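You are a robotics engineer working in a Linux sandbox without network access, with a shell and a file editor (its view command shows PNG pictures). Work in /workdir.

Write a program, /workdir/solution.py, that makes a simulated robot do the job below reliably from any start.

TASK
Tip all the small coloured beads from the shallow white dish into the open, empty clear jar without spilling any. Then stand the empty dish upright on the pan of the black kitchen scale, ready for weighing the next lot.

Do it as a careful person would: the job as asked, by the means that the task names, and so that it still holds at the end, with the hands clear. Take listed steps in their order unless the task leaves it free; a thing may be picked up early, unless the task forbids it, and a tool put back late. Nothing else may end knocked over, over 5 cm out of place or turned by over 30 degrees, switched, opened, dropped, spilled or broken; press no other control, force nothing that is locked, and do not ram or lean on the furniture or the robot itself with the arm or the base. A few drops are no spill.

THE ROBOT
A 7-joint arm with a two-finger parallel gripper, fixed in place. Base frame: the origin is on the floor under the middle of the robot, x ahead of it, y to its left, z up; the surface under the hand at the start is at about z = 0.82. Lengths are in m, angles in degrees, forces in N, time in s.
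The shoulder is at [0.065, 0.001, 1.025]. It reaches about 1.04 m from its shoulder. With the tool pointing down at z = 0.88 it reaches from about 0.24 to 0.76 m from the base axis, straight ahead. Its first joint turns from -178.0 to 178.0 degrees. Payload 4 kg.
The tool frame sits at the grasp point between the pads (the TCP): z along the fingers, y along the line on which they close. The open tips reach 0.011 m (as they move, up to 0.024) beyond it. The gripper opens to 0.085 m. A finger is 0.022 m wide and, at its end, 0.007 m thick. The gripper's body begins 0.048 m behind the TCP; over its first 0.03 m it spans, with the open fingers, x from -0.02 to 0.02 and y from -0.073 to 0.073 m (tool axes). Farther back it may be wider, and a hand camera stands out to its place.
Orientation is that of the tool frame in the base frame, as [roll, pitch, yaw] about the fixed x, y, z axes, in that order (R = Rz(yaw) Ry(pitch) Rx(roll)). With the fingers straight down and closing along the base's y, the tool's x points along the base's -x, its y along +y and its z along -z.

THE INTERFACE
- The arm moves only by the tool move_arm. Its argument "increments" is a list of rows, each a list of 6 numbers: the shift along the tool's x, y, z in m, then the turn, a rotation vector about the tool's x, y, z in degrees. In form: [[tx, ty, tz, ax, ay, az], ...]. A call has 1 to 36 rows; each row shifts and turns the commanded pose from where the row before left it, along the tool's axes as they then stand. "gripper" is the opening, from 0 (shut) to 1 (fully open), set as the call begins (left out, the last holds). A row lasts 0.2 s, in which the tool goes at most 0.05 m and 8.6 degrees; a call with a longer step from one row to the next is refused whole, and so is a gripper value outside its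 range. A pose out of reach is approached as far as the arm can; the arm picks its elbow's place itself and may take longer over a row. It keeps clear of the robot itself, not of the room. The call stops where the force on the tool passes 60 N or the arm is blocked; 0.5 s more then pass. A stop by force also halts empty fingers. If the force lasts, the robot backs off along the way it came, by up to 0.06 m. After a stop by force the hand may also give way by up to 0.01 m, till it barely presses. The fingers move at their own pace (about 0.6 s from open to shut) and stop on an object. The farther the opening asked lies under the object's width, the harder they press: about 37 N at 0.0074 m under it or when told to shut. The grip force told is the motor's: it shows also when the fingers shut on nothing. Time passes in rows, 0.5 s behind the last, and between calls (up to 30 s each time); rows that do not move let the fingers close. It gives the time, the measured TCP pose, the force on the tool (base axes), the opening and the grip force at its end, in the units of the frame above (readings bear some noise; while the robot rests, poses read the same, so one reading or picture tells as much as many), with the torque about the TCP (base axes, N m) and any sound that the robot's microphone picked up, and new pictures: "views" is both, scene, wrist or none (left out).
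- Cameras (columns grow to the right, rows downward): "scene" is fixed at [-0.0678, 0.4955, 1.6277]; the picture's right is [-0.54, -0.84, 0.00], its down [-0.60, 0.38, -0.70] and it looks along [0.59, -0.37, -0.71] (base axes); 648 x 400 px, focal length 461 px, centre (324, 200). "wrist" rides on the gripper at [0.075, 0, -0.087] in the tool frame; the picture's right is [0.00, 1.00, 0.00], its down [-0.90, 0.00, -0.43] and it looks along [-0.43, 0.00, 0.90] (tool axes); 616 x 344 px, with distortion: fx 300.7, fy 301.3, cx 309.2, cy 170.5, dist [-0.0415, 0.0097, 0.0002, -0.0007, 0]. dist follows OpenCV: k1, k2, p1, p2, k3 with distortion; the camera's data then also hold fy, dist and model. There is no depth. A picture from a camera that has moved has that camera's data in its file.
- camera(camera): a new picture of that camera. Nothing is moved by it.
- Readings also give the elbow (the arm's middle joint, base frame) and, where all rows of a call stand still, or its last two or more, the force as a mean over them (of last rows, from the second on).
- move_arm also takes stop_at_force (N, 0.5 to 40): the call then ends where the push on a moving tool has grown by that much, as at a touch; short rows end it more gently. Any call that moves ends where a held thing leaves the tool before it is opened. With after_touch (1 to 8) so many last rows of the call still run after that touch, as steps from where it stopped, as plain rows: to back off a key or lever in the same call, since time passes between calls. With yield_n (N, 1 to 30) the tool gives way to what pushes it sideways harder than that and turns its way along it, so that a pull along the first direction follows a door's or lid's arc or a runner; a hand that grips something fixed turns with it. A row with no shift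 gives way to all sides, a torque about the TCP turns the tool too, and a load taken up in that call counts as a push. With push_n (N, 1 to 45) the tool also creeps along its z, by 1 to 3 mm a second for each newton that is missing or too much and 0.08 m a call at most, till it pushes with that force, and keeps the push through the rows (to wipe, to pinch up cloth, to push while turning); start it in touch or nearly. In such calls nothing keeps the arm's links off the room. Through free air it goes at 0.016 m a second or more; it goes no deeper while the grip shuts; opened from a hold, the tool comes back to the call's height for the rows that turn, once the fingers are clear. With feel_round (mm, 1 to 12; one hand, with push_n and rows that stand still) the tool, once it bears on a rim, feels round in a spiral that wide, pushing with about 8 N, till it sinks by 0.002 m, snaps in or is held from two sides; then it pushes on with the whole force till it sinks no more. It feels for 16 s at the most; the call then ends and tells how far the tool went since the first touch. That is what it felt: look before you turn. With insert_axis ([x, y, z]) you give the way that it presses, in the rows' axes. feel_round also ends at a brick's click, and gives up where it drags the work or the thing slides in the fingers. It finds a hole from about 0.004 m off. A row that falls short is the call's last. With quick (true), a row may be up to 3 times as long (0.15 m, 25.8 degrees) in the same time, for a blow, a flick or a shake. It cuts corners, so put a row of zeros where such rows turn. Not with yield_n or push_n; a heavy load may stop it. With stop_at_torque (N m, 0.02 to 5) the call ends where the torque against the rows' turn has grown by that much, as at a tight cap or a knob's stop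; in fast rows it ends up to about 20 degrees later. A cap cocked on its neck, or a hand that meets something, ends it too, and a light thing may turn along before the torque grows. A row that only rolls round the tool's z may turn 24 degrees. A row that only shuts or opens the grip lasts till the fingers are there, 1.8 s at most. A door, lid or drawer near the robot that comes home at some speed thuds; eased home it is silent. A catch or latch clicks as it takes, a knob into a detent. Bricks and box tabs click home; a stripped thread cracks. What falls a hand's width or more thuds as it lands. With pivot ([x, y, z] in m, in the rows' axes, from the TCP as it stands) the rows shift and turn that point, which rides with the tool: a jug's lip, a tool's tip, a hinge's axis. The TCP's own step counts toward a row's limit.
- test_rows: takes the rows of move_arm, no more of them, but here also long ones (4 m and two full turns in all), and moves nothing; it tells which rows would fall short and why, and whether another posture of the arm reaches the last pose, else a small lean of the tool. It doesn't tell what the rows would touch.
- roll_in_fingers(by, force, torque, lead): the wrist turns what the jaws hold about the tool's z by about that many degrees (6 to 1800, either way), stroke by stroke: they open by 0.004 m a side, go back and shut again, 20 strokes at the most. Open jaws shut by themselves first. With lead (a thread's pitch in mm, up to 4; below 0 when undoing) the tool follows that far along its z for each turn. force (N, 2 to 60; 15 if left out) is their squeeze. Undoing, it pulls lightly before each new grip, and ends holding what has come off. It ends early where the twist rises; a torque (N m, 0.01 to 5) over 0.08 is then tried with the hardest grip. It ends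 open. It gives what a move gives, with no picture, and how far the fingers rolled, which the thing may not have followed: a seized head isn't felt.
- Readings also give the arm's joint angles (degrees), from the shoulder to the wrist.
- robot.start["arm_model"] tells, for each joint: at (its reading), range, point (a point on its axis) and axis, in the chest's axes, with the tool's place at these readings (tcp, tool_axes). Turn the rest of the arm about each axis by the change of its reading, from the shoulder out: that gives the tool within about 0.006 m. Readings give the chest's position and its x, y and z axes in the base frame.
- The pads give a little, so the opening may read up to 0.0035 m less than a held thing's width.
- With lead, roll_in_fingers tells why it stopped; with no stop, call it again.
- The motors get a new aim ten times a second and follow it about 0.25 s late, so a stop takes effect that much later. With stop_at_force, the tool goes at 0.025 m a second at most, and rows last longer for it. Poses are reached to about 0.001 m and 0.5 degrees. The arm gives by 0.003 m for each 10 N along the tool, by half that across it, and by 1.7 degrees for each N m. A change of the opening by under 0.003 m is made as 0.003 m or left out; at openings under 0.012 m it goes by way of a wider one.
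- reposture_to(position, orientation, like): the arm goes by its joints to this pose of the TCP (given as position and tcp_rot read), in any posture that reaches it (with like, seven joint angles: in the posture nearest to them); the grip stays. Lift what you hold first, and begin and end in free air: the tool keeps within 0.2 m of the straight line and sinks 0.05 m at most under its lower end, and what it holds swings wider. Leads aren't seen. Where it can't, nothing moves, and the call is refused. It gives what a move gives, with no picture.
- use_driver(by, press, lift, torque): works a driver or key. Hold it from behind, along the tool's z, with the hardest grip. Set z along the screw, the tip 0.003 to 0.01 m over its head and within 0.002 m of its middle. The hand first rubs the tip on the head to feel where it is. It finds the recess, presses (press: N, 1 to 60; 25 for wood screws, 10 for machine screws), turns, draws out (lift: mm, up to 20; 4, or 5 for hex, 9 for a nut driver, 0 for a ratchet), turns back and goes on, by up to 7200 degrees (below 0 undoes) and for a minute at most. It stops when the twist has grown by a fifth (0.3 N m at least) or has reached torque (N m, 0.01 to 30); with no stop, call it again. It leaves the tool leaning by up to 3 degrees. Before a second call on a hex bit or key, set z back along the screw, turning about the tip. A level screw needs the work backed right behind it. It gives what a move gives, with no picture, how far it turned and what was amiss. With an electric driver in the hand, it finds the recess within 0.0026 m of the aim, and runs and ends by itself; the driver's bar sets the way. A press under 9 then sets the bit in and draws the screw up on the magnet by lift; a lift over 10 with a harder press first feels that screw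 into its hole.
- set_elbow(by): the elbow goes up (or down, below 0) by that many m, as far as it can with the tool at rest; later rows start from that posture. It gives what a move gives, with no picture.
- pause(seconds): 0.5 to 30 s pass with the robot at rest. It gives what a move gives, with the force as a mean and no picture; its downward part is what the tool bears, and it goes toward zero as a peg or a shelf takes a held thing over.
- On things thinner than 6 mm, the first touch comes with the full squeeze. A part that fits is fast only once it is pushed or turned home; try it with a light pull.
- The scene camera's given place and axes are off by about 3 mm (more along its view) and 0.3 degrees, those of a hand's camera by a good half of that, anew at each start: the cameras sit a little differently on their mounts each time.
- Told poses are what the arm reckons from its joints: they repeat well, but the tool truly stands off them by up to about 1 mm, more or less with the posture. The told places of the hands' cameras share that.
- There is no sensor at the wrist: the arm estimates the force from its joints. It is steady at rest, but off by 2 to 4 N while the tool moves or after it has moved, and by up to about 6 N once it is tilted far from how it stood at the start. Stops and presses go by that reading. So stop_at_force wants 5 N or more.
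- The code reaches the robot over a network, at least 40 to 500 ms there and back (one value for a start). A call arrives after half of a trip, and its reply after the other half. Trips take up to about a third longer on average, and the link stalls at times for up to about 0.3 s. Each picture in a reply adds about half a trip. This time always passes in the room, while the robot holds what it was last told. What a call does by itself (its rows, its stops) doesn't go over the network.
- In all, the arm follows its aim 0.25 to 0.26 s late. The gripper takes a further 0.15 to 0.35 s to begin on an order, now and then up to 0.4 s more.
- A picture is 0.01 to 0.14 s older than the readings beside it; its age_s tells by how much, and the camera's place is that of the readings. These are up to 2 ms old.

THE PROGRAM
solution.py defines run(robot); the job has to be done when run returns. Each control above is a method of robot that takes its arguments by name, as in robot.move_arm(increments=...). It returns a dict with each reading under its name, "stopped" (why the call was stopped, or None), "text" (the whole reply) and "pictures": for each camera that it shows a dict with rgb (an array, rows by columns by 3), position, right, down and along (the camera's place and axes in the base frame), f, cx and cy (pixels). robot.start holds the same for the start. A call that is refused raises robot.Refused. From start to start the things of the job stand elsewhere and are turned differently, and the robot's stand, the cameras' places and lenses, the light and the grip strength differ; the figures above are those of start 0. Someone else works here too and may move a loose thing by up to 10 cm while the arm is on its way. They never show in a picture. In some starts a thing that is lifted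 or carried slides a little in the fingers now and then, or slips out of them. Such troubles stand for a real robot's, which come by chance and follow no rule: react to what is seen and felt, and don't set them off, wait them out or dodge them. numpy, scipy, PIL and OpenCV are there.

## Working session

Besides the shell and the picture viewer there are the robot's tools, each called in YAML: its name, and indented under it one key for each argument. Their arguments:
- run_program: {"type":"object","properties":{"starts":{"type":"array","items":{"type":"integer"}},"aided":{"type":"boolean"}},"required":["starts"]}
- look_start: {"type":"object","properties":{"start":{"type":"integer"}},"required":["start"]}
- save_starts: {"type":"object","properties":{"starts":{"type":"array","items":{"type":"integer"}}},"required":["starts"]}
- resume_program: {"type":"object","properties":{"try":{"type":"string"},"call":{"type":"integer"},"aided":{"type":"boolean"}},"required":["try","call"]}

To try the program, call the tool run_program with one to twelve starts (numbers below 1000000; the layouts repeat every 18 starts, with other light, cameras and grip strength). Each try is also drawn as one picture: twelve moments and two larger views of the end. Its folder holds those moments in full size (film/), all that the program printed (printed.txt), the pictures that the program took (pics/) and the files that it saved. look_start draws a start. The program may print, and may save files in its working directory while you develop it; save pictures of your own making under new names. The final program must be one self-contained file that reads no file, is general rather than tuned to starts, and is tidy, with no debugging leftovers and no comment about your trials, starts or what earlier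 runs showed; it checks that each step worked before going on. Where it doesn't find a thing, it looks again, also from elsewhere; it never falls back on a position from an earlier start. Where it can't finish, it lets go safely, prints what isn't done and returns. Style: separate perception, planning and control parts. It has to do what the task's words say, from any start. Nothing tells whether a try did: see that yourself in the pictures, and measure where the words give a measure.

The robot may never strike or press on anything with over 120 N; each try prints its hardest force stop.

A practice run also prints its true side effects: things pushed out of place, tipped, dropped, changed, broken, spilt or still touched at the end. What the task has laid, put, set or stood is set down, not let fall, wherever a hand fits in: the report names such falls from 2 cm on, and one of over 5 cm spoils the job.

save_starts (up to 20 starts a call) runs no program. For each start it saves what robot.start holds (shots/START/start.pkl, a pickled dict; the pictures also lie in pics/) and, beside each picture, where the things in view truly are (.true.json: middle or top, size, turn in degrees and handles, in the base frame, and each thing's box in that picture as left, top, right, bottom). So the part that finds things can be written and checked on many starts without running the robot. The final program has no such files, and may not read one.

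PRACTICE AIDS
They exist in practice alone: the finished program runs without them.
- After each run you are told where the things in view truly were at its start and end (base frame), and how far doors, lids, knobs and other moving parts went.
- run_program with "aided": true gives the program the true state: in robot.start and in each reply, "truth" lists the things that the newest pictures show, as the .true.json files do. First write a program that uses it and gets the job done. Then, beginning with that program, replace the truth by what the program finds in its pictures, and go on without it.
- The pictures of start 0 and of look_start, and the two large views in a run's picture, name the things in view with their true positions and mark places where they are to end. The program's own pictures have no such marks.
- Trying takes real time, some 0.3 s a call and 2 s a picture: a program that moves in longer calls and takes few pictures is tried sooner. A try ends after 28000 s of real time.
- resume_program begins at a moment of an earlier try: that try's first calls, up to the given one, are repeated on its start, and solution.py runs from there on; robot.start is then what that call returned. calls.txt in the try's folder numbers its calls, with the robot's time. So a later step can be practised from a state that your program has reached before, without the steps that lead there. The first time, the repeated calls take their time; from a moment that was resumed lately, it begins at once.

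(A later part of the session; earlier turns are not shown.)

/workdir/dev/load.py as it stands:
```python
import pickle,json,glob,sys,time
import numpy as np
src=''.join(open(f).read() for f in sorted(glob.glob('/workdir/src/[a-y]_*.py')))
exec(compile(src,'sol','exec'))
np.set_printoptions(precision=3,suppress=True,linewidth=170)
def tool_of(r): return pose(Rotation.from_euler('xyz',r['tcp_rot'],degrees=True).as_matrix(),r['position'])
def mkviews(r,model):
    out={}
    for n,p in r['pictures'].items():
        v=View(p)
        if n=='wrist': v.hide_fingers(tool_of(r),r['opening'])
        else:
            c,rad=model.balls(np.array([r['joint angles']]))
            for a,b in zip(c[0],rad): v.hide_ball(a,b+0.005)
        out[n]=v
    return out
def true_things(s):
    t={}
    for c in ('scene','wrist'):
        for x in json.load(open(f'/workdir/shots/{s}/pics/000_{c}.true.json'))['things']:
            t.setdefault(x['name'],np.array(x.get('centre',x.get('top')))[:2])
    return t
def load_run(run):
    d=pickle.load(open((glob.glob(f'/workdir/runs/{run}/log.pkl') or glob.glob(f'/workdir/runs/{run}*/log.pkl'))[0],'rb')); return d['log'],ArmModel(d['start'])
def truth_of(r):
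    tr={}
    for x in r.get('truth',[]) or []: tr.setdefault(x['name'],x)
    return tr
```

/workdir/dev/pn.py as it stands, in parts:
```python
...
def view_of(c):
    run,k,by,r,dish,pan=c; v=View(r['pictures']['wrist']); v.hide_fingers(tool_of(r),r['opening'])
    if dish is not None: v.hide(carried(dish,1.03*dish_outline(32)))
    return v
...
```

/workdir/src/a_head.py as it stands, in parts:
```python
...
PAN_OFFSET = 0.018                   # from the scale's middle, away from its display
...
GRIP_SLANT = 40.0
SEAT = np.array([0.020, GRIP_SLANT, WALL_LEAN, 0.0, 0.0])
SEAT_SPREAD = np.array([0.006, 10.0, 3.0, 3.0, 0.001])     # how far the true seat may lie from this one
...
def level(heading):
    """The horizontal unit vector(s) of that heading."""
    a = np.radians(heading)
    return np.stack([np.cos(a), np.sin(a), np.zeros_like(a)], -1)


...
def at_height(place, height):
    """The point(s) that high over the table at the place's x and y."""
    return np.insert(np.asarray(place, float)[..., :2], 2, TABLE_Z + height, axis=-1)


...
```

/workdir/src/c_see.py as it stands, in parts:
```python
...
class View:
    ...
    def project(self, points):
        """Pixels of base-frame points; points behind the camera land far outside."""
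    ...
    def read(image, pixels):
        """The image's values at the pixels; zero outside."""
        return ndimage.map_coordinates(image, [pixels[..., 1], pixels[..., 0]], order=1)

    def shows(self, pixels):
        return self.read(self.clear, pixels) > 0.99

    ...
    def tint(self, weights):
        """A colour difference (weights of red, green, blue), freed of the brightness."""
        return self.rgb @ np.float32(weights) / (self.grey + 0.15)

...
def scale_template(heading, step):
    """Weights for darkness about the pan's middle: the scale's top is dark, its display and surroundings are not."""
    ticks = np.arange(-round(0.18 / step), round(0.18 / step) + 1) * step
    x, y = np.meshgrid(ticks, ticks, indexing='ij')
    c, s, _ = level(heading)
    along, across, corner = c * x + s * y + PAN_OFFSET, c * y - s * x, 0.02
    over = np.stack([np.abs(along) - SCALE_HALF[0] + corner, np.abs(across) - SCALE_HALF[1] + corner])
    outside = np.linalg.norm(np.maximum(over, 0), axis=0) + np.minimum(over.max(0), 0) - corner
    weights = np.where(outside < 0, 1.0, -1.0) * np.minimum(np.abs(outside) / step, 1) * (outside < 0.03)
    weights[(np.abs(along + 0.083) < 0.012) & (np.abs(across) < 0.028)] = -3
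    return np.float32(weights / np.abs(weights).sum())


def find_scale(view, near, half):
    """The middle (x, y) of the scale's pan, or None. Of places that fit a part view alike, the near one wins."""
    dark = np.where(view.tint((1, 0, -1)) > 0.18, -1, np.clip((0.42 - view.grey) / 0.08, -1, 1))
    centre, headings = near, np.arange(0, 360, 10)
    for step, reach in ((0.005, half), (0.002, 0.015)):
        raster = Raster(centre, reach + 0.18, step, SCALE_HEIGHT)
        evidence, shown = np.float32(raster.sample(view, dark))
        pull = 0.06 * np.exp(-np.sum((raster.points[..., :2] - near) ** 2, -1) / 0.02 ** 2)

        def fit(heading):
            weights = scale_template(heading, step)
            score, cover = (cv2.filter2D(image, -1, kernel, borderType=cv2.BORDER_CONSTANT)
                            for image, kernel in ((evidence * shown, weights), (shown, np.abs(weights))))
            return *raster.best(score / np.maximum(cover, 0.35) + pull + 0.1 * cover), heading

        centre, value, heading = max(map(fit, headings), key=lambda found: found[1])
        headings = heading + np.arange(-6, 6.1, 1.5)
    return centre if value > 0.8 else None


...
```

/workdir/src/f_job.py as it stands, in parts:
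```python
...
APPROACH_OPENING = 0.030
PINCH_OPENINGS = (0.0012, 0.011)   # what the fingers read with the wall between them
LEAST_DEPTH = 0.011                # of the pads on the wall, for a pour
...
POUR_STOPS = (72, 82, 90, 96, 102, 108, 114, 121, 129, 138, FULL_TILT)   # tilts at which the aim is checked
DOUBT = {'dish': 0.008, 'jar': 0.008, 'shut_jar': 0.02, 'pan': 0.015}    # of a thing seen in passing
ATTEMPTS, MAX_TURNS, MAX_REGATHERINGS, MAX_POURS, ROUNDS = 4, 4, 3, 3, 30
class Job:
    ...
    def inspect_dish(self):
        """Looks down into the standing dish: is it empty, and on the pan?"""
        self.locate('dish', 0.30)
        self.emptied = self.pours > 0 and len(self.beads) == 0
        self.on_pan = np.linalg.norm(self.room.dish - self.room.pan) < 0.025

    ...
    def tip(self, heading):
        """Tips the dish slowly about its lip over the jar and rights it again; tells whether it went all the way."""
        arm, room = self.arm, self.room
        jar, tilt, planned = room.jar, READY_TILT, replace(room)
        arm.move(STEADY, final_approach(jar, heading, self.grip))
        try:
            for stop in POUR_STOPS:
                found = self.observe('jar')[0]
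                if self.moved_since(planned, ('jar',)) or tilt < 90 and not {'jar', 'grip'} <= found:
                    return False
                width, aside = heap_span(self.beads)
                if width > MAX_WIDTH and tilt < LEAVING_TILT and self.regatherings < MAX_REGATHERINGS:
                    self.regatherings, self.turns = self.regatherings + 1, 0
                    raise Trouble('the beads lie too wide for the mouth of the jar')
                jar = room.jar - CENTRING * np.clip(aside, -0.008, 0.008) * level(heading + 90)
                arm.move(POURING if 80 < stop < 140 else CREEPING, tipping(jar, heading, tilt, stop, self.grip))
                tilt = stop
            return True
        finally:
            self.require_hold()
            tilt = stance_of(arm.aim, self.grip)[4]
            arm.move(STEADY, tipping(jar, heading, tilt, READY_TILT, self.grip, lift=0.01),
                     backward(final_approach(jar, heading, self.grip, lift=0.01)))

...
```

View /workdir/m.png

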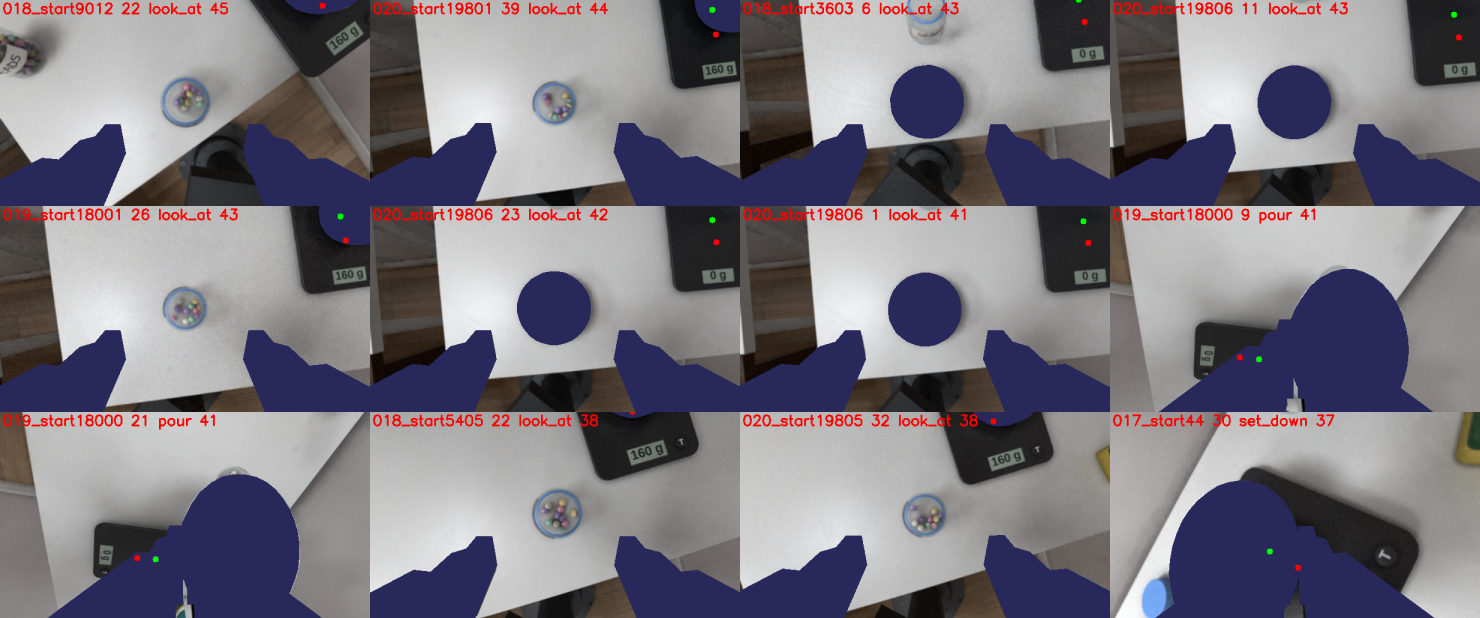

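```bash
cd /workdir && cat > dev/pn2.py <<'E'
import sys; sys.argv.append('0')
exec(open('/workdir/dev/pn.py').read().split("def one")[0])
ims=[]
for c in C[::3]:
    if '11' == str(int(c[0].split('start')[1])%18): continue
    v=view_of(c); a,b=np.meshgrid(np.arange(-0.06,-0.125,-0.001),np.arange(-0.09,0.09,0.001),indexing='ij')
    P=at_height(c[5],0.018)+(a[...,None]-PAN_OFFSET)*level(45.)+b[...,None]*level(135.); px=v.project(P)
    D=(np.abs(a+0.083)<0.012)&(np.abs(b)<0.028)
    if v.shows(px)[D].mean()<1: continue
    g=v.read(v.grey,px); t=v.read(v.tint((-0.5,1,-0.5)),px); O=(~ndimage.binary_dilation(D,iterations=8))&(a>-0.1)&(np.abs(b)<0.07)&v.shows(px)
    if len(ims)<32:
        print(c[0],c[1],c[2],'disp grey %.2f %.2f tint %.3f | top grey %.2f tint %.3f %.3f'%(np.median(g[D]),np.percentile(g[D],80),np.median(t[D]),np.median(g[O]),np.median(t[O]),np.percentile(t[O],98))) if len(ims)%2 else 0
        im=np.clip(cv2.remap(v.rgb[...,::-1].astype(np.float32),*np.float32(np.moveaxis(px,-1,0)),cv2.INTER_LINEAR)*230,0,255).astype(np.uint8); im[D&~ndimage.binary_erosion(D)]=(0,0,255); ims.append(im)
cv2.imwrite('/workdir/m.png',np.vstack([np.hstack(ims[k:k+8]) for k in range(0,len(ims)//8*8,8)]))
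E
python dev/pn2.py
```

```text
017_start44 31 look_at disp grey 0.54 0.67 tint 0.064 | top grey 0.19 tint -0.015 0.005
017_start46 10 lift disp grey 0.53 0.64 tint 0.056 | top grey 0.20 tint -0.017 0.005
018_start11715 7 tip disp grey 0.55 0.63 tint 0.060 | top grey 0.20 tint -0.011 0.021
018_start1800 6 pour disp grey 0.47 0.53 tint 0.055 | top grey 0.16 tint -0.015 0.027
018_start1800 21 look_at disp grey 0.60 0.71 tint 0.069 | top grey 0.17 tint -0.015 0.019
018_start4504 0 survey disp grey 0.64 0.68 tint 0.064 | top grey 0.18 tint -0.017 -0.004
018_start4504 12 survey disp grey 0.63 0.68 tint 0.062 | top grey 0.18 tint -0.016 -0.004
018_start4504 24 survey disp grey 0.63 0.68 tint 0.063 | top grey 0.17 tint -0.015 -0.002
018_start5405 0 survey disp grey 0.60 0.68 tint 0.063 | top grey 0.18 tint -0.012 0.008
018_start7207 0 survey disp grey 0.54 0.59 tint 0.064 | top grey 0.17 tint -0.017 0.016
019_start18000 0 survey disp grey 0.60 0.65 tint 0.061 | top grey 0.18 tint -0.015 -0.000
019_start18000 10 tip disp grey 0.63 0.66 tint 0.057 | top grey 0.22 tint -0.014 -0.002
019_start18001 26 look_at disp grey 0.51 0.60 tint 0.058 | top grey 0.17 tint -0.017 0.019
019_start18007 23 look_at disp grey 0.61 0.69 tint 0.068 | top grey 0.16 tint -0.016 0.010
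019_start18014 21 set_down disp grey 0.65 0.68 tint 0.069 | top grey 0.16 tint -0.013 0.004
019_start18015 13 tip disp grey 0.57 0.60 tint 0.053 | top grey 0.20 tint -0.018 0.013
```

View /workdir/m.png

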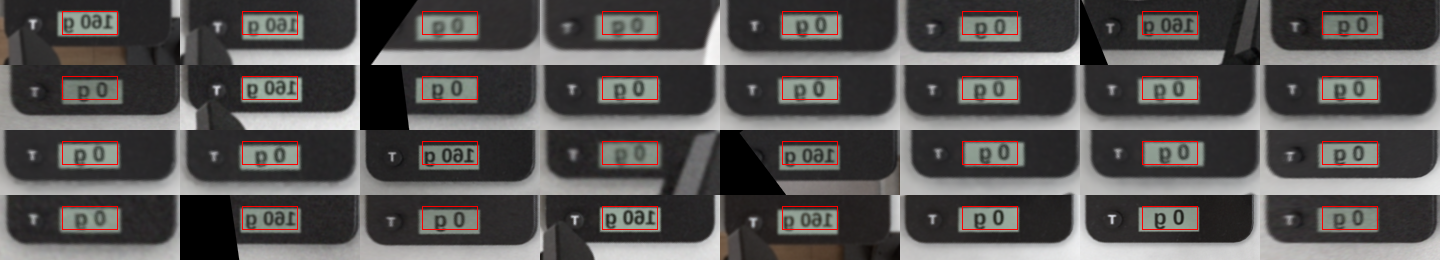

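```bash
cd /workdir && python - <<'E'
def sub(path, old, new):
    s=open(path).read(); assert s.count(old)==1,(path,old,s.count(old)); open(path,'w').write(s.replace(old,new))
sub('src/c_see.py','''    dark = np.where(view.tint((1, 0, -1)) > 0.18, -1, np.clip((0.42 - view.grey) / 0.08, -1, 1))
''','''    display = ndimage.binary_closing((view.tint((-1, 2, -1)) > 0.07) & (view.grey > 0.33), iterations=5)
    floor = view.tint((1, 0, -1)) > 0.18
    dark = np.where(display | floor, -1, np.clip((0.42 - view.grey) / 0.08, -1, 1))
''')
sub('src/c_see.py','(np.abs(along + 0.083) < 0.012)','(np.abs(along + 0.085) < 0.012)')
sub('src/f_job.py',"'pan': 0.015}    #","'pan': 0.02}     #")
sub('src/f_job.py',"self.room.pan) < 0.025","self.room.pan) < 0.03")
sub('src/f_job.py',"np.clip(aside, -0.008, 0.008)","np.clip(aside, -0.01, 0.01)")
E
python dev/pn.py 0; python dev/pn.py 0.07
```

```text
grasp 28 found 5 err>8: 1 >15: 0 >25: 0
lift 16 found 4 err>8: 0 >15: 0 >25: 0
look_at 128 found 76 err>8: 6 >15: 0 >25: 0
pour 73 found 25 err>8: 0 >15: 0 >25: 0
set_down 75 found 47 err>8: 7 >15: 0 >25: 0
survey 57 found 57 err>8: 0 >15: 0 >25: 0
tip 202 found 10 err>8: 1 >15: 0 >25: 0
grasp 28 found 5 err>8: 1 >15: 0 >25: 0
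lift 16 found 4 err>8: 0 >15: 0 >25: 0
look_at 128 found 74 err>8: 7 >15: 1 >25: 0
pour 73 found 25 err>8: 2 >15: 0 >25: 0
set_down 75 found 31 err>8: 6 >15: 3 >25: 3
survey 57 found 57 err>8: 0 >15: 0 >25: 0
tip 202 found 10 err>8: 1 >15: 0 >25: 0
```

View /workdir/m.png

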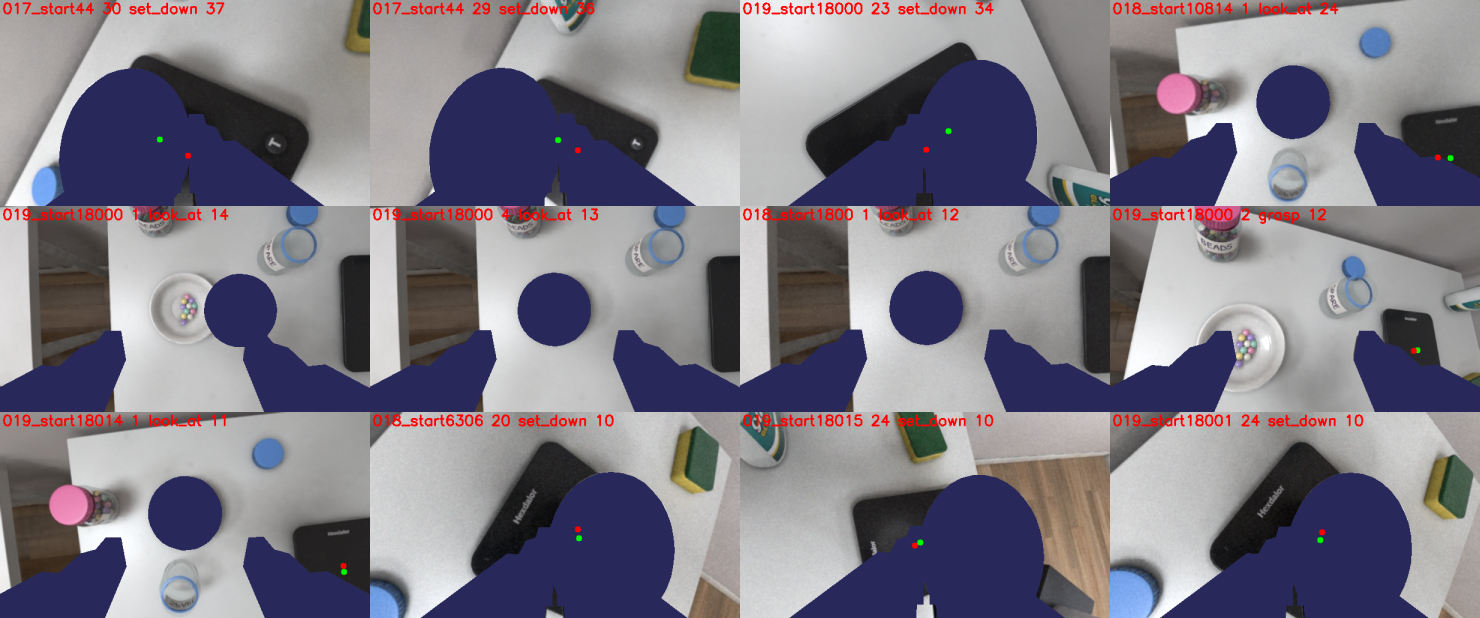

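```bash
cd /workdir && python - <<'E'
import glob,re
for p in sorted(glob.glob('runs/01[5-9]*/trace.txt')+glob.glob('runs/02*/trace.txt')):
    out=[]; last=None; mn=99
    for l in open(p):
        m=re.search(r' t(\d+) (\w+) .*tilt ([\d.]+) dg\(([\d.]+),([\d.]+)\) op ([\d.]+).*seat\((\d+),(-?\d+)\)',l)
        if 'plan take' in l or 'plan turn' in l: out.append('|') if out[-1:]!=['|'] else 0
        if m:
            mn=min(mn,int(m[7]))
            if float(m[5])>2.5 or float(m[4])>3.5: out.append('%s%.0f@%s:%s,%s'%(m[2][0],float(m[3]),m[1],m[7],m[8]))
    if mn<17: print(p.split('/')[1].replace('start',''),*out)
E
```

```text
015_4 | t86@72:18,38 t99@84:17,35 p42@126:14,28 s6@132:7,23
015_8 | p43@56:21,37 t58@61:18,33
016_26 |
016_35 | t118@92:18,34 p43@117:16,29
017_45 | p43@89:20,35 t106@129:18,33 t113@135:17,30 p42@167:15,21
018_1800 | t104@91:19,36 s6@136:16,33
018_6306 | t88@69:18,35 p44@121:17,31
019_18000 | l5@66:18,34
019_18001 | p42@78:17,36 t128@133:16,33 p44@152:18,31
019_18006 | l10@42:14,50 l6@46:10,49 s2@142:12,48
019_18014 | l2@37:19,35 s3@125:15,32 s4@134:10,34
020_19809 | p40@58:19,32 | p40@161:19,29 t78@181:13,20 p45@253:14,16 s3@262:7,14
```

```bash
cd /workdir && sed -i 's/SEAT = np.array(\[0.020, GRIP_SLANT/SEAT = np.array([0.026, GRIP_SLANT/' src/a_head.py && sed -i 's/PINCH_OPENINGS = (0.0012, 0.011) /PINCH_OPENINGS = (0.0012, 0.014) /' src/f_job.py && cat src/[a-z]_*.py > solution.py && python dev/q1.py 4 2 12
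```

```text
4 mis   -0 side  1 h  -60  | b 106 h -209 m16 c0.027 h0.040 tr191 n6 | m32 c0.095 h0.052 tr67 n18 7.7s
2 TURN 29/74 m26 c0.009 h0.034 tr158 n3 || TURN 44/44 m6 c0.006 h0.034 tr222 n12 || mis    0 side  1 h   90  | b 142 h -45 m27 c0.041 h0.038 tr132 n20 | m41 c0.051 h0.052 tr69 n16 4.5s
12 mis   -6 side -1 h   30  | b -142 h -435 m11 c0.025 h0.041 tr372 n7 | m12 c0.048 h0.052 tr83 n11 2.4s
```

run_program:
  starts: [19809,18014,4,45,18000,4504]
  aided: true

```text
start 19809: the program ran to its end; ended at 233 s after 81 calls; force stops 0; side effects: none; picture: runs/021_start19809/film.png
truly, at the start (base frame, m): sorting dish middle [0.365, 0.371, 0.841], turned -8.0 degrees; bead jar middle [0.598, 0.301, 0.869], turned -45.0 degrees; kitchen scale pan top [0.53, 0.175, 0.838], turned -45.0 degrees; jar lid middle [0.347, 0.6, 0.914], turned -45.0 degrees; kitchen scale middle [0.517, 0.162, 0.829], turned -45.0 degrees
truly, at the end (base frame, m): sorting dish middle [0.53, 0.173, 0.859], turned 96.0 degrees; bead jar middle [0.598, 0.301, 0.869], turned -45.0 degrees; kitchen scale pan top [0.53, 0.175, 0.838], turned -45.0 degrees; jar lid middle [0.622, 0.41, 0.827], turned -45.0 degrees; kitchen scale middle [0.517, 0.162, 0.829], turned -45.0 degrees; kitchen scale tare button middle [0.495, 0.062, 0.839], slid to -0.0 (shut 0.0, open 0.002); top craft chest drawer middle [0.496, 0.214, 0.696], slid to 0.0 (shut 0.0, open 0.373); spray bottle middle [0.863, 0.113, 0.955], turned -45.0 degrees; jar lid middle [0.347, 0.6, 0.914], turned -45.0 degrees; sponge middle [0.686, -0.049, 0.836]; bead jar middle [0.347, 0.6, 0.869], turned -45.0 degrees
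truly, parts that move: kitchen scale tare button slides from 0 (shut) to 2 (open) mm: -0 at the start, -0 to -0 on the way, -0 at the end; top craft chest drawer slides from 0 (shut) to 373 (open) mm: 0 at the start, 0 to 0 on the way, 0 at the end
Done: emptying the dish into the jar.
Done: standing the dish on the pan.
Done: making sure that no bead lies beside the jar.

start 18014: the program ran to its end; ended at 148 s after 61 calls; force stops 0; side effects: none; picture: runs/021_start18014/film.png
truly, at the start (base frame, m): sorting dish middle [0.546, 0.429, 0.841], turned 124.0 degrees; bead jar middle [0.45, 0.362, 0.869], turned -42.0 degrees; kitchen scale pan top [0.642, 0.133, 0.838], turned -45.0 degrees; kitchen scale tare button middle [0.607, 0.021, 0.839], slid to -0.0 (shut 0.0, open 0.002); kitchen scale middle [0.629, 0.12, 0.829], turned -45.0 degrees
truly, at the end (base frame, m): sorting dish middle [0.641, 0.134, 0.859], turned -15.0 degrees; bead jar middle [0.45, 0.362, 0.869], turned -42.0 degrees; kitchen scale pan top [0.642, 0.133, 0.838], turned -45.0 degrees; jar lid middle [0.459, 0.559, 0.914], turned -45.0 degrees; bead jar middle [0.459, 0.559, 0.869], turned -45.0 degrees; kitchen scale middle [0.629, 0.12, 0.829], turned -45.0 degrees; jar lid middle [0.728, 0.375, 0.827], turned -45.0 degrees; top craft chest drawer middle [0.602, 0.178, 0.696], slid to 0.0 (shut 0.0, open 0.373)
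truly, parts that move: kitchen scale tare button slides from 0 (shut) to 2 (open) mm: -0 at the start, -0 to -0 on the way, -0 at the end; top craft chest drawer slides from 0 (shut) to 373 (open) mm: 0 at the start, 0 to 0 on the way, 0 at the end; spray bottle trigger turns from 0 (shut) to 20 (open) degrees: -0 at the start, -0 to -0 on the way, -0 at the end; second craft chest drawer slides from 0 (shut) to 373 (open) mm: 0 at the start, 0 to 0 on the way, 0 at the end
Done: emptying the dish into the jar.
Done: standing the dish on the pan.
Done: making sure that no bead lies beside the jar.

start 4: the program ran to its end; ended at 159 s after 61 calls; force stops 0; side effects: none; picture: runs/021_start4/film.png
truly, at the start (base frame, m): sorting dish middle [0.264, 0.431, 0.841], turned -76.0 degrees; bead jar middle [0.602, 0.514, 0.869], turned -57.0 degrees; kitchen scale pan top [0.649, 0.225, 0.838], turned -45.0 degrees; kitchen scale tare button middle [0.614, 0.113, 0.839], slid to -0.0 (shut 0.0, open 0.002)
truly, at the end (base frame, m): sorting dish middle [0.643, 0.227, 0.859], turned -152.0 degrees; bead jar middle [0.602, 0.514, 0.869], turned -57.0 degrees; kitchen scale pan top [0.649, 0.225, 0.838], turned -45.0 degrees; jar lid middle [0.657, 0.446, 0.827], turned -45.0 degrees; jar lid middle [0.466, 0.651, 0.914], turned -45.0 degrees; bead jar middle [0.466, 0.651, 0.869], turned -45.0 degrees; kitchen scale middle [0.636, 0.212, 0.829], turned -45.0 degrees; top craft chest drawer middle [0.531, 0.249, 0.696], slid to 0.0 (shut 0.0, open 0.373); spray bottle trigger middle [0.872, 0.175, 1.045], turned to -0.0 degrees (shut 0.0, open 20.0)
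truly, parts that move: kitchen scale tare button slides from 0 (shut) to 2 (open) mm: -0 at the start, -0 to -0 on the way, -0 at the end; top craft chest drawer slides from 0 (shut) to 373 (open) mm: 0 at the start, 0 to 0 on the way, 0 at the end; second craft chest drawer slides from 0 (shut) to 373 (open) mm: 0 at the start, 0 to 0 on the way, 0 at the end; spray bottle trigger turns from 0 (shut) to 20 (open) degrees: -0 at the start, -0 to -0 on the way, -0 at the end
Done: emptying the dish into the jar.
Done: standing the dish on the pan.
Done: making sure that no bead lies beside the jar.

start 45: the program ran to its end; ended at 199 s after 81 calls; force stops 0; side effects: none; picture: runs/021_start45/film.png
truly, at the start (base frame, m): sorting dish middle [0.365, 0.371, 0.841], turned -8.0 degrees; bead jar middle [0.598, 0.301, 0.869], turned -45.0 degrees; kitchen scale pan top [0.53, 0.175, 0.838], turned -45.0 degrees; jar lid middle [0.347, 0.6, 0.914], turned -45.0 degrees; bead jar middle [0.347, 0.6, 0.869], turned -45.0 degrees
truly, at the end (base frame, m): sorting dish middle [0.532, 0.173, 0.859], turned 77.0 degrees; bead jar middle [0.598, 0.301, 0.869], turned -45.0 degrees; kitchen scale pan top [0.53, 0.175, 0.838], turned -45.0 degrees; jar lid middle [0.622, 0.41, 0.827], turned -45.0 degrees; kitchen scale middle [0.517, 0.162, 0.829], turned -45.0 degrees; kitchen scale tare button middle [0.495, 0.062, 0.839], slid to -0.0 (shut 0.0, open 0.002); spray bottle trigger middle [0.837, 0.139, 1.045], turned to -0.0 degrees (shut 0.0, open 20.0); top craft chest drawer middle [0.496, 0.214, 0.696], slid to 0.0 (shut 0.0, open 0.373); spray bottle middle [0.863, 0.113, 0.955], turned -45.0 degrees; jar lid middle [0.347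, 0.6, 0.914], turned -45.0 degrees; sponge middle [0.686, -0.049, 0.836]; bead jar middle [0.347, 0.6, 0.869], turned -45.0 degrees
truly, parts that move: kitchen scale tare button slides from 0 (shut) to 2 (open) mm: -0 at the start, -0 to -0 on the way, -0 at the end; top craft chest drawer slides from 0 (shut) to 373 (open) mm: 0 at the start, 0 to 0 on the way, 0 at the end; second craft chest drawer slides from 0 (shut) to 373 (open) mm: 0 at the start, 0 to 0 on the way, 0 at the end; spray bottle trigger turns from 0 (shut) to 20 (open) degrees: -0 at the start, -0 to -0 on the way, -0 at the end
Done: emptying the dish into the jar.
Done: standing the dish on the pan.
Done: making sure that no bead lies beside the jar.

start 18000: the program ran to its end; ended at 169 s after 61 calls; force stops 0; side effects: none; picture: runs/021_start18000/film.png
truly, at the start (base frame, m): sorting dish middle [0.371, 0.343, 0.841], turned 115.0 degrees; bead jar middle [0.555, 0.284, 0.869], turned -128.0 degrees; kitchen scale pan top [0.637, 0.071, 0.838], turned -45.0 degrees; jar lid middle [0.455, 0.497, 0.914], turned -45.0 degrees; bead jar middle [0.455, 0.497, 0.869], turned -45.0 degrees; jar lid middle [0.658, 0.304, 0.827], turned -45.0 degrees; kitchen scale middle [0.624, 0.059, 0.829], turned -45.0 degrees
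truly, at the end (base frame, m): sorting dish middle [0.637, 0.077, 0.859], turned -176.0 degrees; bead jar middle [0.555, 0.284, 0.869], turned -128.0 degrees; kitchen scale pan top [0.637, 0.071, 0.838], turned -45.0 degrees; jar lid middle [0.658, 0.304, 0.827], turned -45.0 degrees; jar lid middle [0.455, 0.497, 0.914], turned -45.0 degrees; bead jar middle [0.455, 0.497, 0.869], turned -45.0 degrees; kitchen scale middle [0.624, 0.059, 0.829], turned -45.0 degrees; kitchen scale tare button middle [0.602, -0.041, 0.839], slid to -0.0 (shut 0.0, open 0.002); top craft chest drawer middle [0.532, 0.107, 0.696], slid to 0.0 (shut 0.0, open 0.373); spray bottle trigger middle [0.872, 0.033, 1.045], turned to -0.0 degrees (shut 0.0, open 20.0)
truly, parts that move: top craft chest drawer slides from 0 (shut) to 373 (open) mm: 0 at the start, 0 to 0 on the way, 0 at the end; kitchen scale tare button slides from 0 (shut) to 2 (open) mm: -0 at the start, -0 to -0 on the way, -0 at the end; spray bottle trigger turns from 0 (shut) to 20 (open) degrees: -0 at the start, -0 to -0 on the way, -0 at the end; second craft chest drawer slides from 0 (shut) to 373 (open) mm: 0 at the start, 0 to 0 on the way, 0 at the end
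Done: emptying the dish into the jar.
Done: standing the dish on the pan.
Done: making sure that no bead lies beside the jar.

start 4504: the program ran to its end; ended at 158 s after 61 calls; force stops 0; side effects: none; picture: runs/021_start4504/film.png
truly, at the start (base frame, m): sorting dish middle [0.264, 0.431, 0.841], turned -76.0 degrees; bead jar middle [0.602, 0.514, 0.869], turned -57.0 degrees; kitchen scale pan top [0.649, 0.225, 0.838], turned -45.0 degrees
truly, at the end (base frame, m): sorting dish middle [0.65, 0.227, 0.859], turned -160.0 degrees; bead jar middle [0.602, 0.514, 0.869], turned -57.0 degrees; kitchen scale pan top [0.649, 0.225, 0.838], turned -45.0 degrees; jar lid middle [0.657, 0.446, 0.827], turned -45.0 degrees; jar lid middle [0.466, 0.651, 0.914], turned -45.0 degrees; bead jar middle [0.466, 0.651, 0.869], turned -45.0 degrees; kitchen scale middle [0.636, 0.212, 0.829], turned -45.0 degrees; top craft chest drawer middle [0.531, 0.249, 0.696], slid to 0.0 (shut 0.0, open 0.373); kitchen scale tare button middle [0.614, 0.113, 0.839], slid to -0.0 (shut 0.0, open 0.002); spray bottle trigger middle [0.872, 0.175, 1.045], turned to -0.0 degrees (shut 0.0, open 20.0)
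truly, parts that move: top craft chest drawer slides from 0 (shut) to 373 (open) mm: 0 at the start, 0 to 0 on the way, 0 at the end; kitchen scale tare button slides from 0 (shut) to 2 (open) mm: -0 at the start, -0 to -0 on the way, -0 at the end; second craft chest drawer slides from 0 (shut) to 373 (open) mm: 0 at the start, 0 to 0 on the way, 0 at the end; spray bottle trigger turns from 0 (shut) to 20 (open) degrees: -0 at the start, -0 to -0 on the way, -0 at the end
Done: emptying the dish into the jar.
Done: standing the dish on the pan.
Done: making sure that no bead lies beside the jar.
```

```bash
cd /workdir && ls && ls runs | tail -20 && wc -l src/*.py && cat dev/heap.py
```

```text
crops.py
dev
dump.py
m.png
m1.png
m_scene0.png
m_scene1.png
m_wrist0.png
m_wrist1.png
mont.py
pics
runs
sheet.py
shots
solution.py
src
start0
019_start18000
019_start18001
019_start18006
019_start18007
019_start18011
019_start18013
019_start18014
019_start18015
020_start19801
020_start19805
020_start19806
020_start19809
020_start19811
020_start19816
021_start18000
021_start18014
021_start19809
021_start4
021_start45
021_start4504
  142 src/a_head.py
   61 src/b_arm.py
  399 src/c_see.py
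  275 src/d_plan.py
   91 src/e_control.py
  333 src/f_job.py
   80 src/z_log.py
 1381 total
exec(open('/workdir/dev/zoom2.py').read().split("if __name__")[0])
# per run: heap before and after the first burst, the last look into the jar, and around it
rows=[]; runs=[r for a in sys.argv[1:] for r in sorted((x.split('/')[-1] for x in glob.glob(f'/workdir/runs/{a}'+'*'*('start' not in a))),key=lambda r:int(r.split('start')[1]))]
for run in runs:
    L,M=load_run(run); row=[]; tips=[i for i,e in enumerate(L) if e['by']=='tip']; H=200
    def tl(i): e=L[i]; return np.degrees(np.arccos((tool_of(e['reply'])@np.linalg.inv(e['grip']))[2,2]))
    for want in (90,108):
        if not tips: row.append(np.zeros((100,130,3),np.uint8)); continue
        i=min(tips[-12:],key=lambda i:abs(tl(i)-want)); e=L[i]; r=e['reply']; v=View(r['pictures']['wrist']); d=tool_of(r)@np.linalg.inv(e['grip'])
        d=dish_frame(d[:3,3],heading_of(d[:3,2]),tl(i))
        im=flat(v,d)[:100,55:185].copy(); cv2.putText(im,'%.0f'%tl(i),(2,96),0,0.4,(0,255,255),1); row.append(im)
    row=[np.vstack(row)]; e=L[-1]; r=e['reply']; j=e['room']['jar']
    for cam,half in (('wrist',0.037),('wrist',0.14)):
        v=View(r['pictures'][cam]); p=v.project(at_height(j,0.01)); k=half*v.focal[0]/np.linalg.norm(v.origin-at_height(j,0.01))
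        g=np.linspace(-k,k,H).astype(np.float32); X,Y=np.meshgrid(g+np.float32(p[0]),g+np.float32(p[1]))
        im=cv2.remap(v.rgb[...,::-1].astype(np.float32),X,Y,cv2.INTER_CUBIC)
        row.append(np.clip((im-0.25)*330 if half<0.1 else im*200,0,255).astype(np.uint8))
    im=np.hstack(row); cv2.putText(im,run,(134,12),0,0.45,(0,0,255),1); rows.append(im)
    print(run,*[l.strip().split(' merit')[0] for l in open(f'/workdir/runs/{run}/trace.txt') if 'plan pour' in l or 'RECOVER' in l or 'test_rows' in l], 'seat', np.round([e['seat'] for e in L if e['seat'] is not None][-1][:2]*[1000,1]) if tips else '')
while len(rows)%3: rows.append(np.zeros_like(rows[0]))
cv2.imwrite('/workdir/m.png',np.vstack([np.hstack(rows[k:k+3]) for k in range(0,len(rows),3)]))
```

```bash
cd /workdir && cat src/a_head.py src/b_arm.py
```

```text
"""Tip the beads from the dish into the open jar, then stand the dish on the scale.

The dish is pinched by its wall, tipped about its lip over the jar's mouth and
set down on the pan.  Parts: geometry, perception, planning, control, the job.
Lengths are in m and angles in degrees; poses are 4 x 4 matrices.
"""
from contextlib import suppress
from dataclasses import dataclass, field, replace

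import cv2
import numpy as np
from scipy import ndimage
from scipy.optimize import least_squares
from scipy.spatial.transform import Rotation

# Sizes of the things. Heights count from the surface they stand on.
TABLE_Z = 0.82
DISH_RADIUS, DISH_HEIGHT = 0.0593, 0.040
DISH_PROFILE = ((0.0593, 0.0), (0.053, 0.020), (0.046, 0.031), (0.030, 0.040))  # radius, depth
WALL_LEAN = 21.5                     # of the dish's wall, from the dish's axis
BEAD_RADIUS = 0.0055
BEAD_BED = ((0.0, 0.031), (0.020, 0.031), (0.028, 0.029), (0.040, 0.023), (0.048, 0.013), (0.053, 0.0))  # of their middles
JAR_RADIUS, JAR_HEIGHT = 0.032, 0.098
RING_RADIUS, RING_HEIGHT = 0.0253, 0.082   # the blue ring round the open jar's neck
LID_RADIUS, SHUT_JAR_HEIGHT = 0.027, 0.101
BOTTLE_RADIUS, BOTTLE_HEIGHT = 0.07, 0.27
SCALE_HALF, SCALE_HEIGHT = (0.110, 0.085), 0.018
PAN_OFFSET = 0.018                   # from the scale's middle, away from its display
WALL_GAP = 0.015                     # the skirting board keeps the table at least this far off the wall

# The robot. Its stand bears two posts: place (x, y), radius, height over the table.
MAX_OPENING, LINK_RADIUS = 0.085, 0.056
ROBOT_COLUMN, ROBOT_MAST = ((0.06, 0.0), 0.08, 0.28), ((-0.05, 0.17), 0.035, 1.0)

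# How the fingers sit on the dish's wall: the depth of the pads' lowest corner under the rim, their slant
# within the wall (it keeps the wrist up in the pour), their lean and twist across it, their shift outward.
GRIP_SLANT = 40.0
SEAT = np.array([0.026, GRIP_SLANT, WALL_LEAN, 0.0, 0.0])
SEAT_SPREAD = np.array([0.006, 10.0, 3.0, 3.0, 0.001])     # how far the true seat may lie from this one
SLIDE_SPREAD = np.array([0.003, 5.0, 2.0, 2.0, 0.0007])    # and how much one slide may change it

UP = np.array([0.0, 0.0, 1.0])


class Trouble(Exception):
    """A step of the job did not work."""


# ============================================================== geometry

def pose(rotation=np.eye(3), position=(0.0, 0.0, 0.0)):
    """Pose(s) from rotation matrices and positions; leading axes broadcast."""
    rotation, position = np.asarray(rotation, float), np.asarray(position, float)
    out = np.zeros(np.broadcast_shapes(rotation.shape[:-2], position.shape[:-1]) + (4, 4))
    out[..., :3, :3], out[..., :3, 3], out[..., 3, 3] = rotation, position, 1.0
    return out


def shifted(frame, by):
    return pose(position=by) @ frame


def carried(frame, points):
    """Points given in a frame (or in each of several), in the frame's parent."""
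    return np.asarray(points) @ np.swapaxes(frame[..., :3, :3], -1, -2) + frame[..., None, :3, 3]


def unit(vector):
    return vector / np.linalg.norm(vector, axis=-1, keepdims=True)


def wrapped(angle):
    return (angle + 180.0) % 360.0 - 180.0


def level(heading):
    """The horizontal unit vector(s) of that heading."""
    a = np.radians(heading)
    return np.stack([np.cos(a), np.sin(a), np.zeros_like(a)], -1)


def heading_of(vector):
    return np.degrees(np.arctan2(vector[..., 1], vector[..., 0]))


def at_height(place, height):
    """The point(s) that high over the table at the place's x and y."""
    return np.insert(np.asarray(place, float)[..., :2], 2, TABLE_Z + height, axis=-1)


def spokes(count):
    return level(np.arange(count) * 360.0 / count)


def gap_between(a, b):
    """Distance and angle between two poses."""
    cosine = (np.einsum('...ij,...ij', a[..., :3, :3], b[..., :3, :3]) - 1) / 2
    return (np.linalg.norm(a[..., :3, 3] - b[..., :3, 3], axis=-1),
            np.degrees(np.arccos(np.clip(cosine, -1, 1))))


def blend(a, b, part):
    """The pose(s) that lie that part of the straight way from a to b."""
    a, b = np.broadcast_arrays(a, b)
    turn = Rotation.from_matrix(np.swapaxes(a[..., :3, :3], -1, -2) @ b[..., :3, :3]).as_rotvec()
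    return pose(a[..., :3, :3] @ Rotation.from_rotvec(turn * part).as_matrix(),
                a[..., :3, 3] + part * (b[..., :3, 3] - a[..., :3, 3]))


def dish_frame(centre, heading, tilt=0.0):
    """The dish's frame: origin in the middle of the rim, x toward the pouring lip, z its axis."""
    heading, tilt = np.broadcast_arrays(np.asarray(heading, float), np.asarray(tilt, float))
    angles = np.stack([heading, tilt], -1).reshape(-1, 2)
    turn = Rotation.from_euler('ZY', angles, degrees=True).as_matrix()
    return pose(turn.reshape(heading.shape + (3, 3)), centre)


def dish_outline(count=16):
    """Points on the dish's outside, in its frame."""
    return np.concatenate([spokes(count) * radius - UP * depth for radius, depth in DISH_PROFILE])


def wall_grip(side, seat=SEAT):
    """The grip (the tool's pose in the dish's frame) on the wall at the dish's x axis.

    The fingers slant clockwise for side 1 and the other way for side -1.
    """
    depth, slant, lean, twist, shift = np.moveaxis(seat, -1, 0)[..., None]
    slant, lean = np.radians(slant), np.radians(lean)
    out, ahead = level(side * twist[..., 0]), level(side * (twist[..., 0] - 90))
    down_wall = -out * np.sin(lean) - UP * np.cos(lean)
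    z = down_wall * np.cos(slant) + ahead * np.sin(slant)
    x = ahead * np.cos(slant) - down_wall * np.sin(slant)
    corner = 0.024 * np.cos(slant) + 0.011 * np.sin(slant)
    position = level(0.0) * (DISH_RADIUS - 0.0025 + shift) + down_wall * (depth - corner) - 0.006 * ahead
    return pose(np.stack([x, np.cross(z, x), z], -1), position)


def side_of(grip):
    return np.sign(np.cross(grip[:3, 0], grip[:3, 3])[2])



class ArmModel:
    """Kinematics and rough shape of the arm, for many postures at once."""

    # Balls round the hand: x, y, z in the tool frame and radius.
    FINGERS = np.array([[0, 0, 0.008, 0.020], [0, 0.022, -0.022, 0.022], [0, -0.022, -0.022, 0.022]])
    HAND = np.array([[0, 0.040, -0.058, 0.032], [0, -0.040, -0.058, 0.032], [0, 0, -0.085, 0.045],
                     [0, 0, -0.125, 0.048], [-0.045, 0, -0.105, 0.032], [0.080, 0, -0.097, 0.026],
                     [0.052, 0.025, -0.152, 0.030], [0.052, -0.025, -0.152, 0.030],
                     [0, 0, -0.170, 0.050], [0, 0, -0.215, 0.050], [0, 0, -0.260, 0.054], [0, 0, -0.310, 0.066]])

    def __init__(self, start):
        model, chest = start['arm_model'], pose(np.transpose(start['chest axes']), start['chest position'])
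        self.zero, self.limits = np.array(model['at']), np.array(model['range'])
        self.points = carried(chest, model['point'])
        self.axes = unit(np.array(model['axis']) @ chest[:3, :3].T)
        tool = chest @ pose(np.transpose(model['tool_axes']), model['tcp'])
        self.tool = pose(Rotation.from_matrix(tool[:3, :3]).as_matrix(), tool[:3, 3])
        self.twists = np.zeros((7, 4, 4))
        for twist, axis, point in zip(self.twists, self.axes, self.points):
            twist[:3, :3], twist[:3, 3] = np.cross(np.eye(3), axis), np.cross(point, axis)

    def forward(self, joints):
        """Tool poses, and a point on and the axis of each joint, for rows of joint angles."""
        angles = np.radians(joints - self.zero)[..., None, None]
        links = np.eye(4) + np.sin(angles) * self.twists + (1 - np.cos(angles)) * (self.twists @ self.twists)
        for k in range(1, 7):
            links[:, k] = links[:, k - 1] @ links[:, k]
        points = np.einsum('nkij,kj->nki', links[..., :3, :3], self.points) + links[..., :3, 3]
        return links[:, 6] @ self.tool, points, np.einsum('nkij,kj->nki', links[..., :3, :3], self.axes)

    def track(self, joints, target):
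        """Joint angles for the target poses as the arm picks them: near, and away from the joints' ends."""
        lever, (low, high) = 0.3, self.limits.T
        for swerve in (6.0, 0.0):
            tool, points, axes = self.forward(joints)
            spin = np.cross(tool[:, :3, :3], target[..., :3, :3], axis=-2).sum(-1) / 2
            error = np.concatenate([target[..., :3, 3] - tool[:, :3, 3], lever * spin], -1)
            jacobian = np.concatenate([np.cross(axes, tool[:, None, :3, 3] - points), lever * axes], -1)
            inverse = jacobian @ np.linalg.inv(np.swapaxes(jacobian, 1, 2) @ jacobian + 0.015 ** 2 * np.eye(6))
            joints = joints + np.degrees(np.einsum('nij,nj->ni', inverse, error))
            wish = 5 * (np.clip(joints, low + 15, high - 15) - joints)
            free = wish - np.einsum('nij,nkj,nk->ni', inverse, jacobian, wish)
            free *= np.minimum(1, swerve / (np.linalg.norm(free, axis=1, keepdims=True) + 1e-9))
            joints = np.clip(joints + free, low, high)
        return joints

    def balls(self, joints):
        """Centres and radii of balls that cover the fingers (first), hand, wrist and forearm."""
        tool, points, axes = self.forward(joints)
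        hand = np.vstack([self.FINGERS, self.HAND])
        elbow, wrist = points[:, 3], points[:, 5]
        housing = [wrist + side * 0.022 * axes[:, 5] for side in (-1, 1)]
        forearm = [wrist + part * (elbow - wrist) for part in np.linspace(0.2, 1, 5)]
        centres = np.concatenate([carried(tool, hand[:, :3]), np.stack(housing + forearm, 1)], 1)
        return centres, np.r_[hand[:, 3], [0.052] * 2, [LINK_RADIUS] * 4, 0.075]

    def upper_arm(self, joints):
        """Points along the upper arm's axis."""
        points = self.forward(joints)[1]
        return points[:, 1:2] + np.linspace(0.2, 1, 9)[:, None] * (points[:, 3:4] - points[:, 1:2])
```

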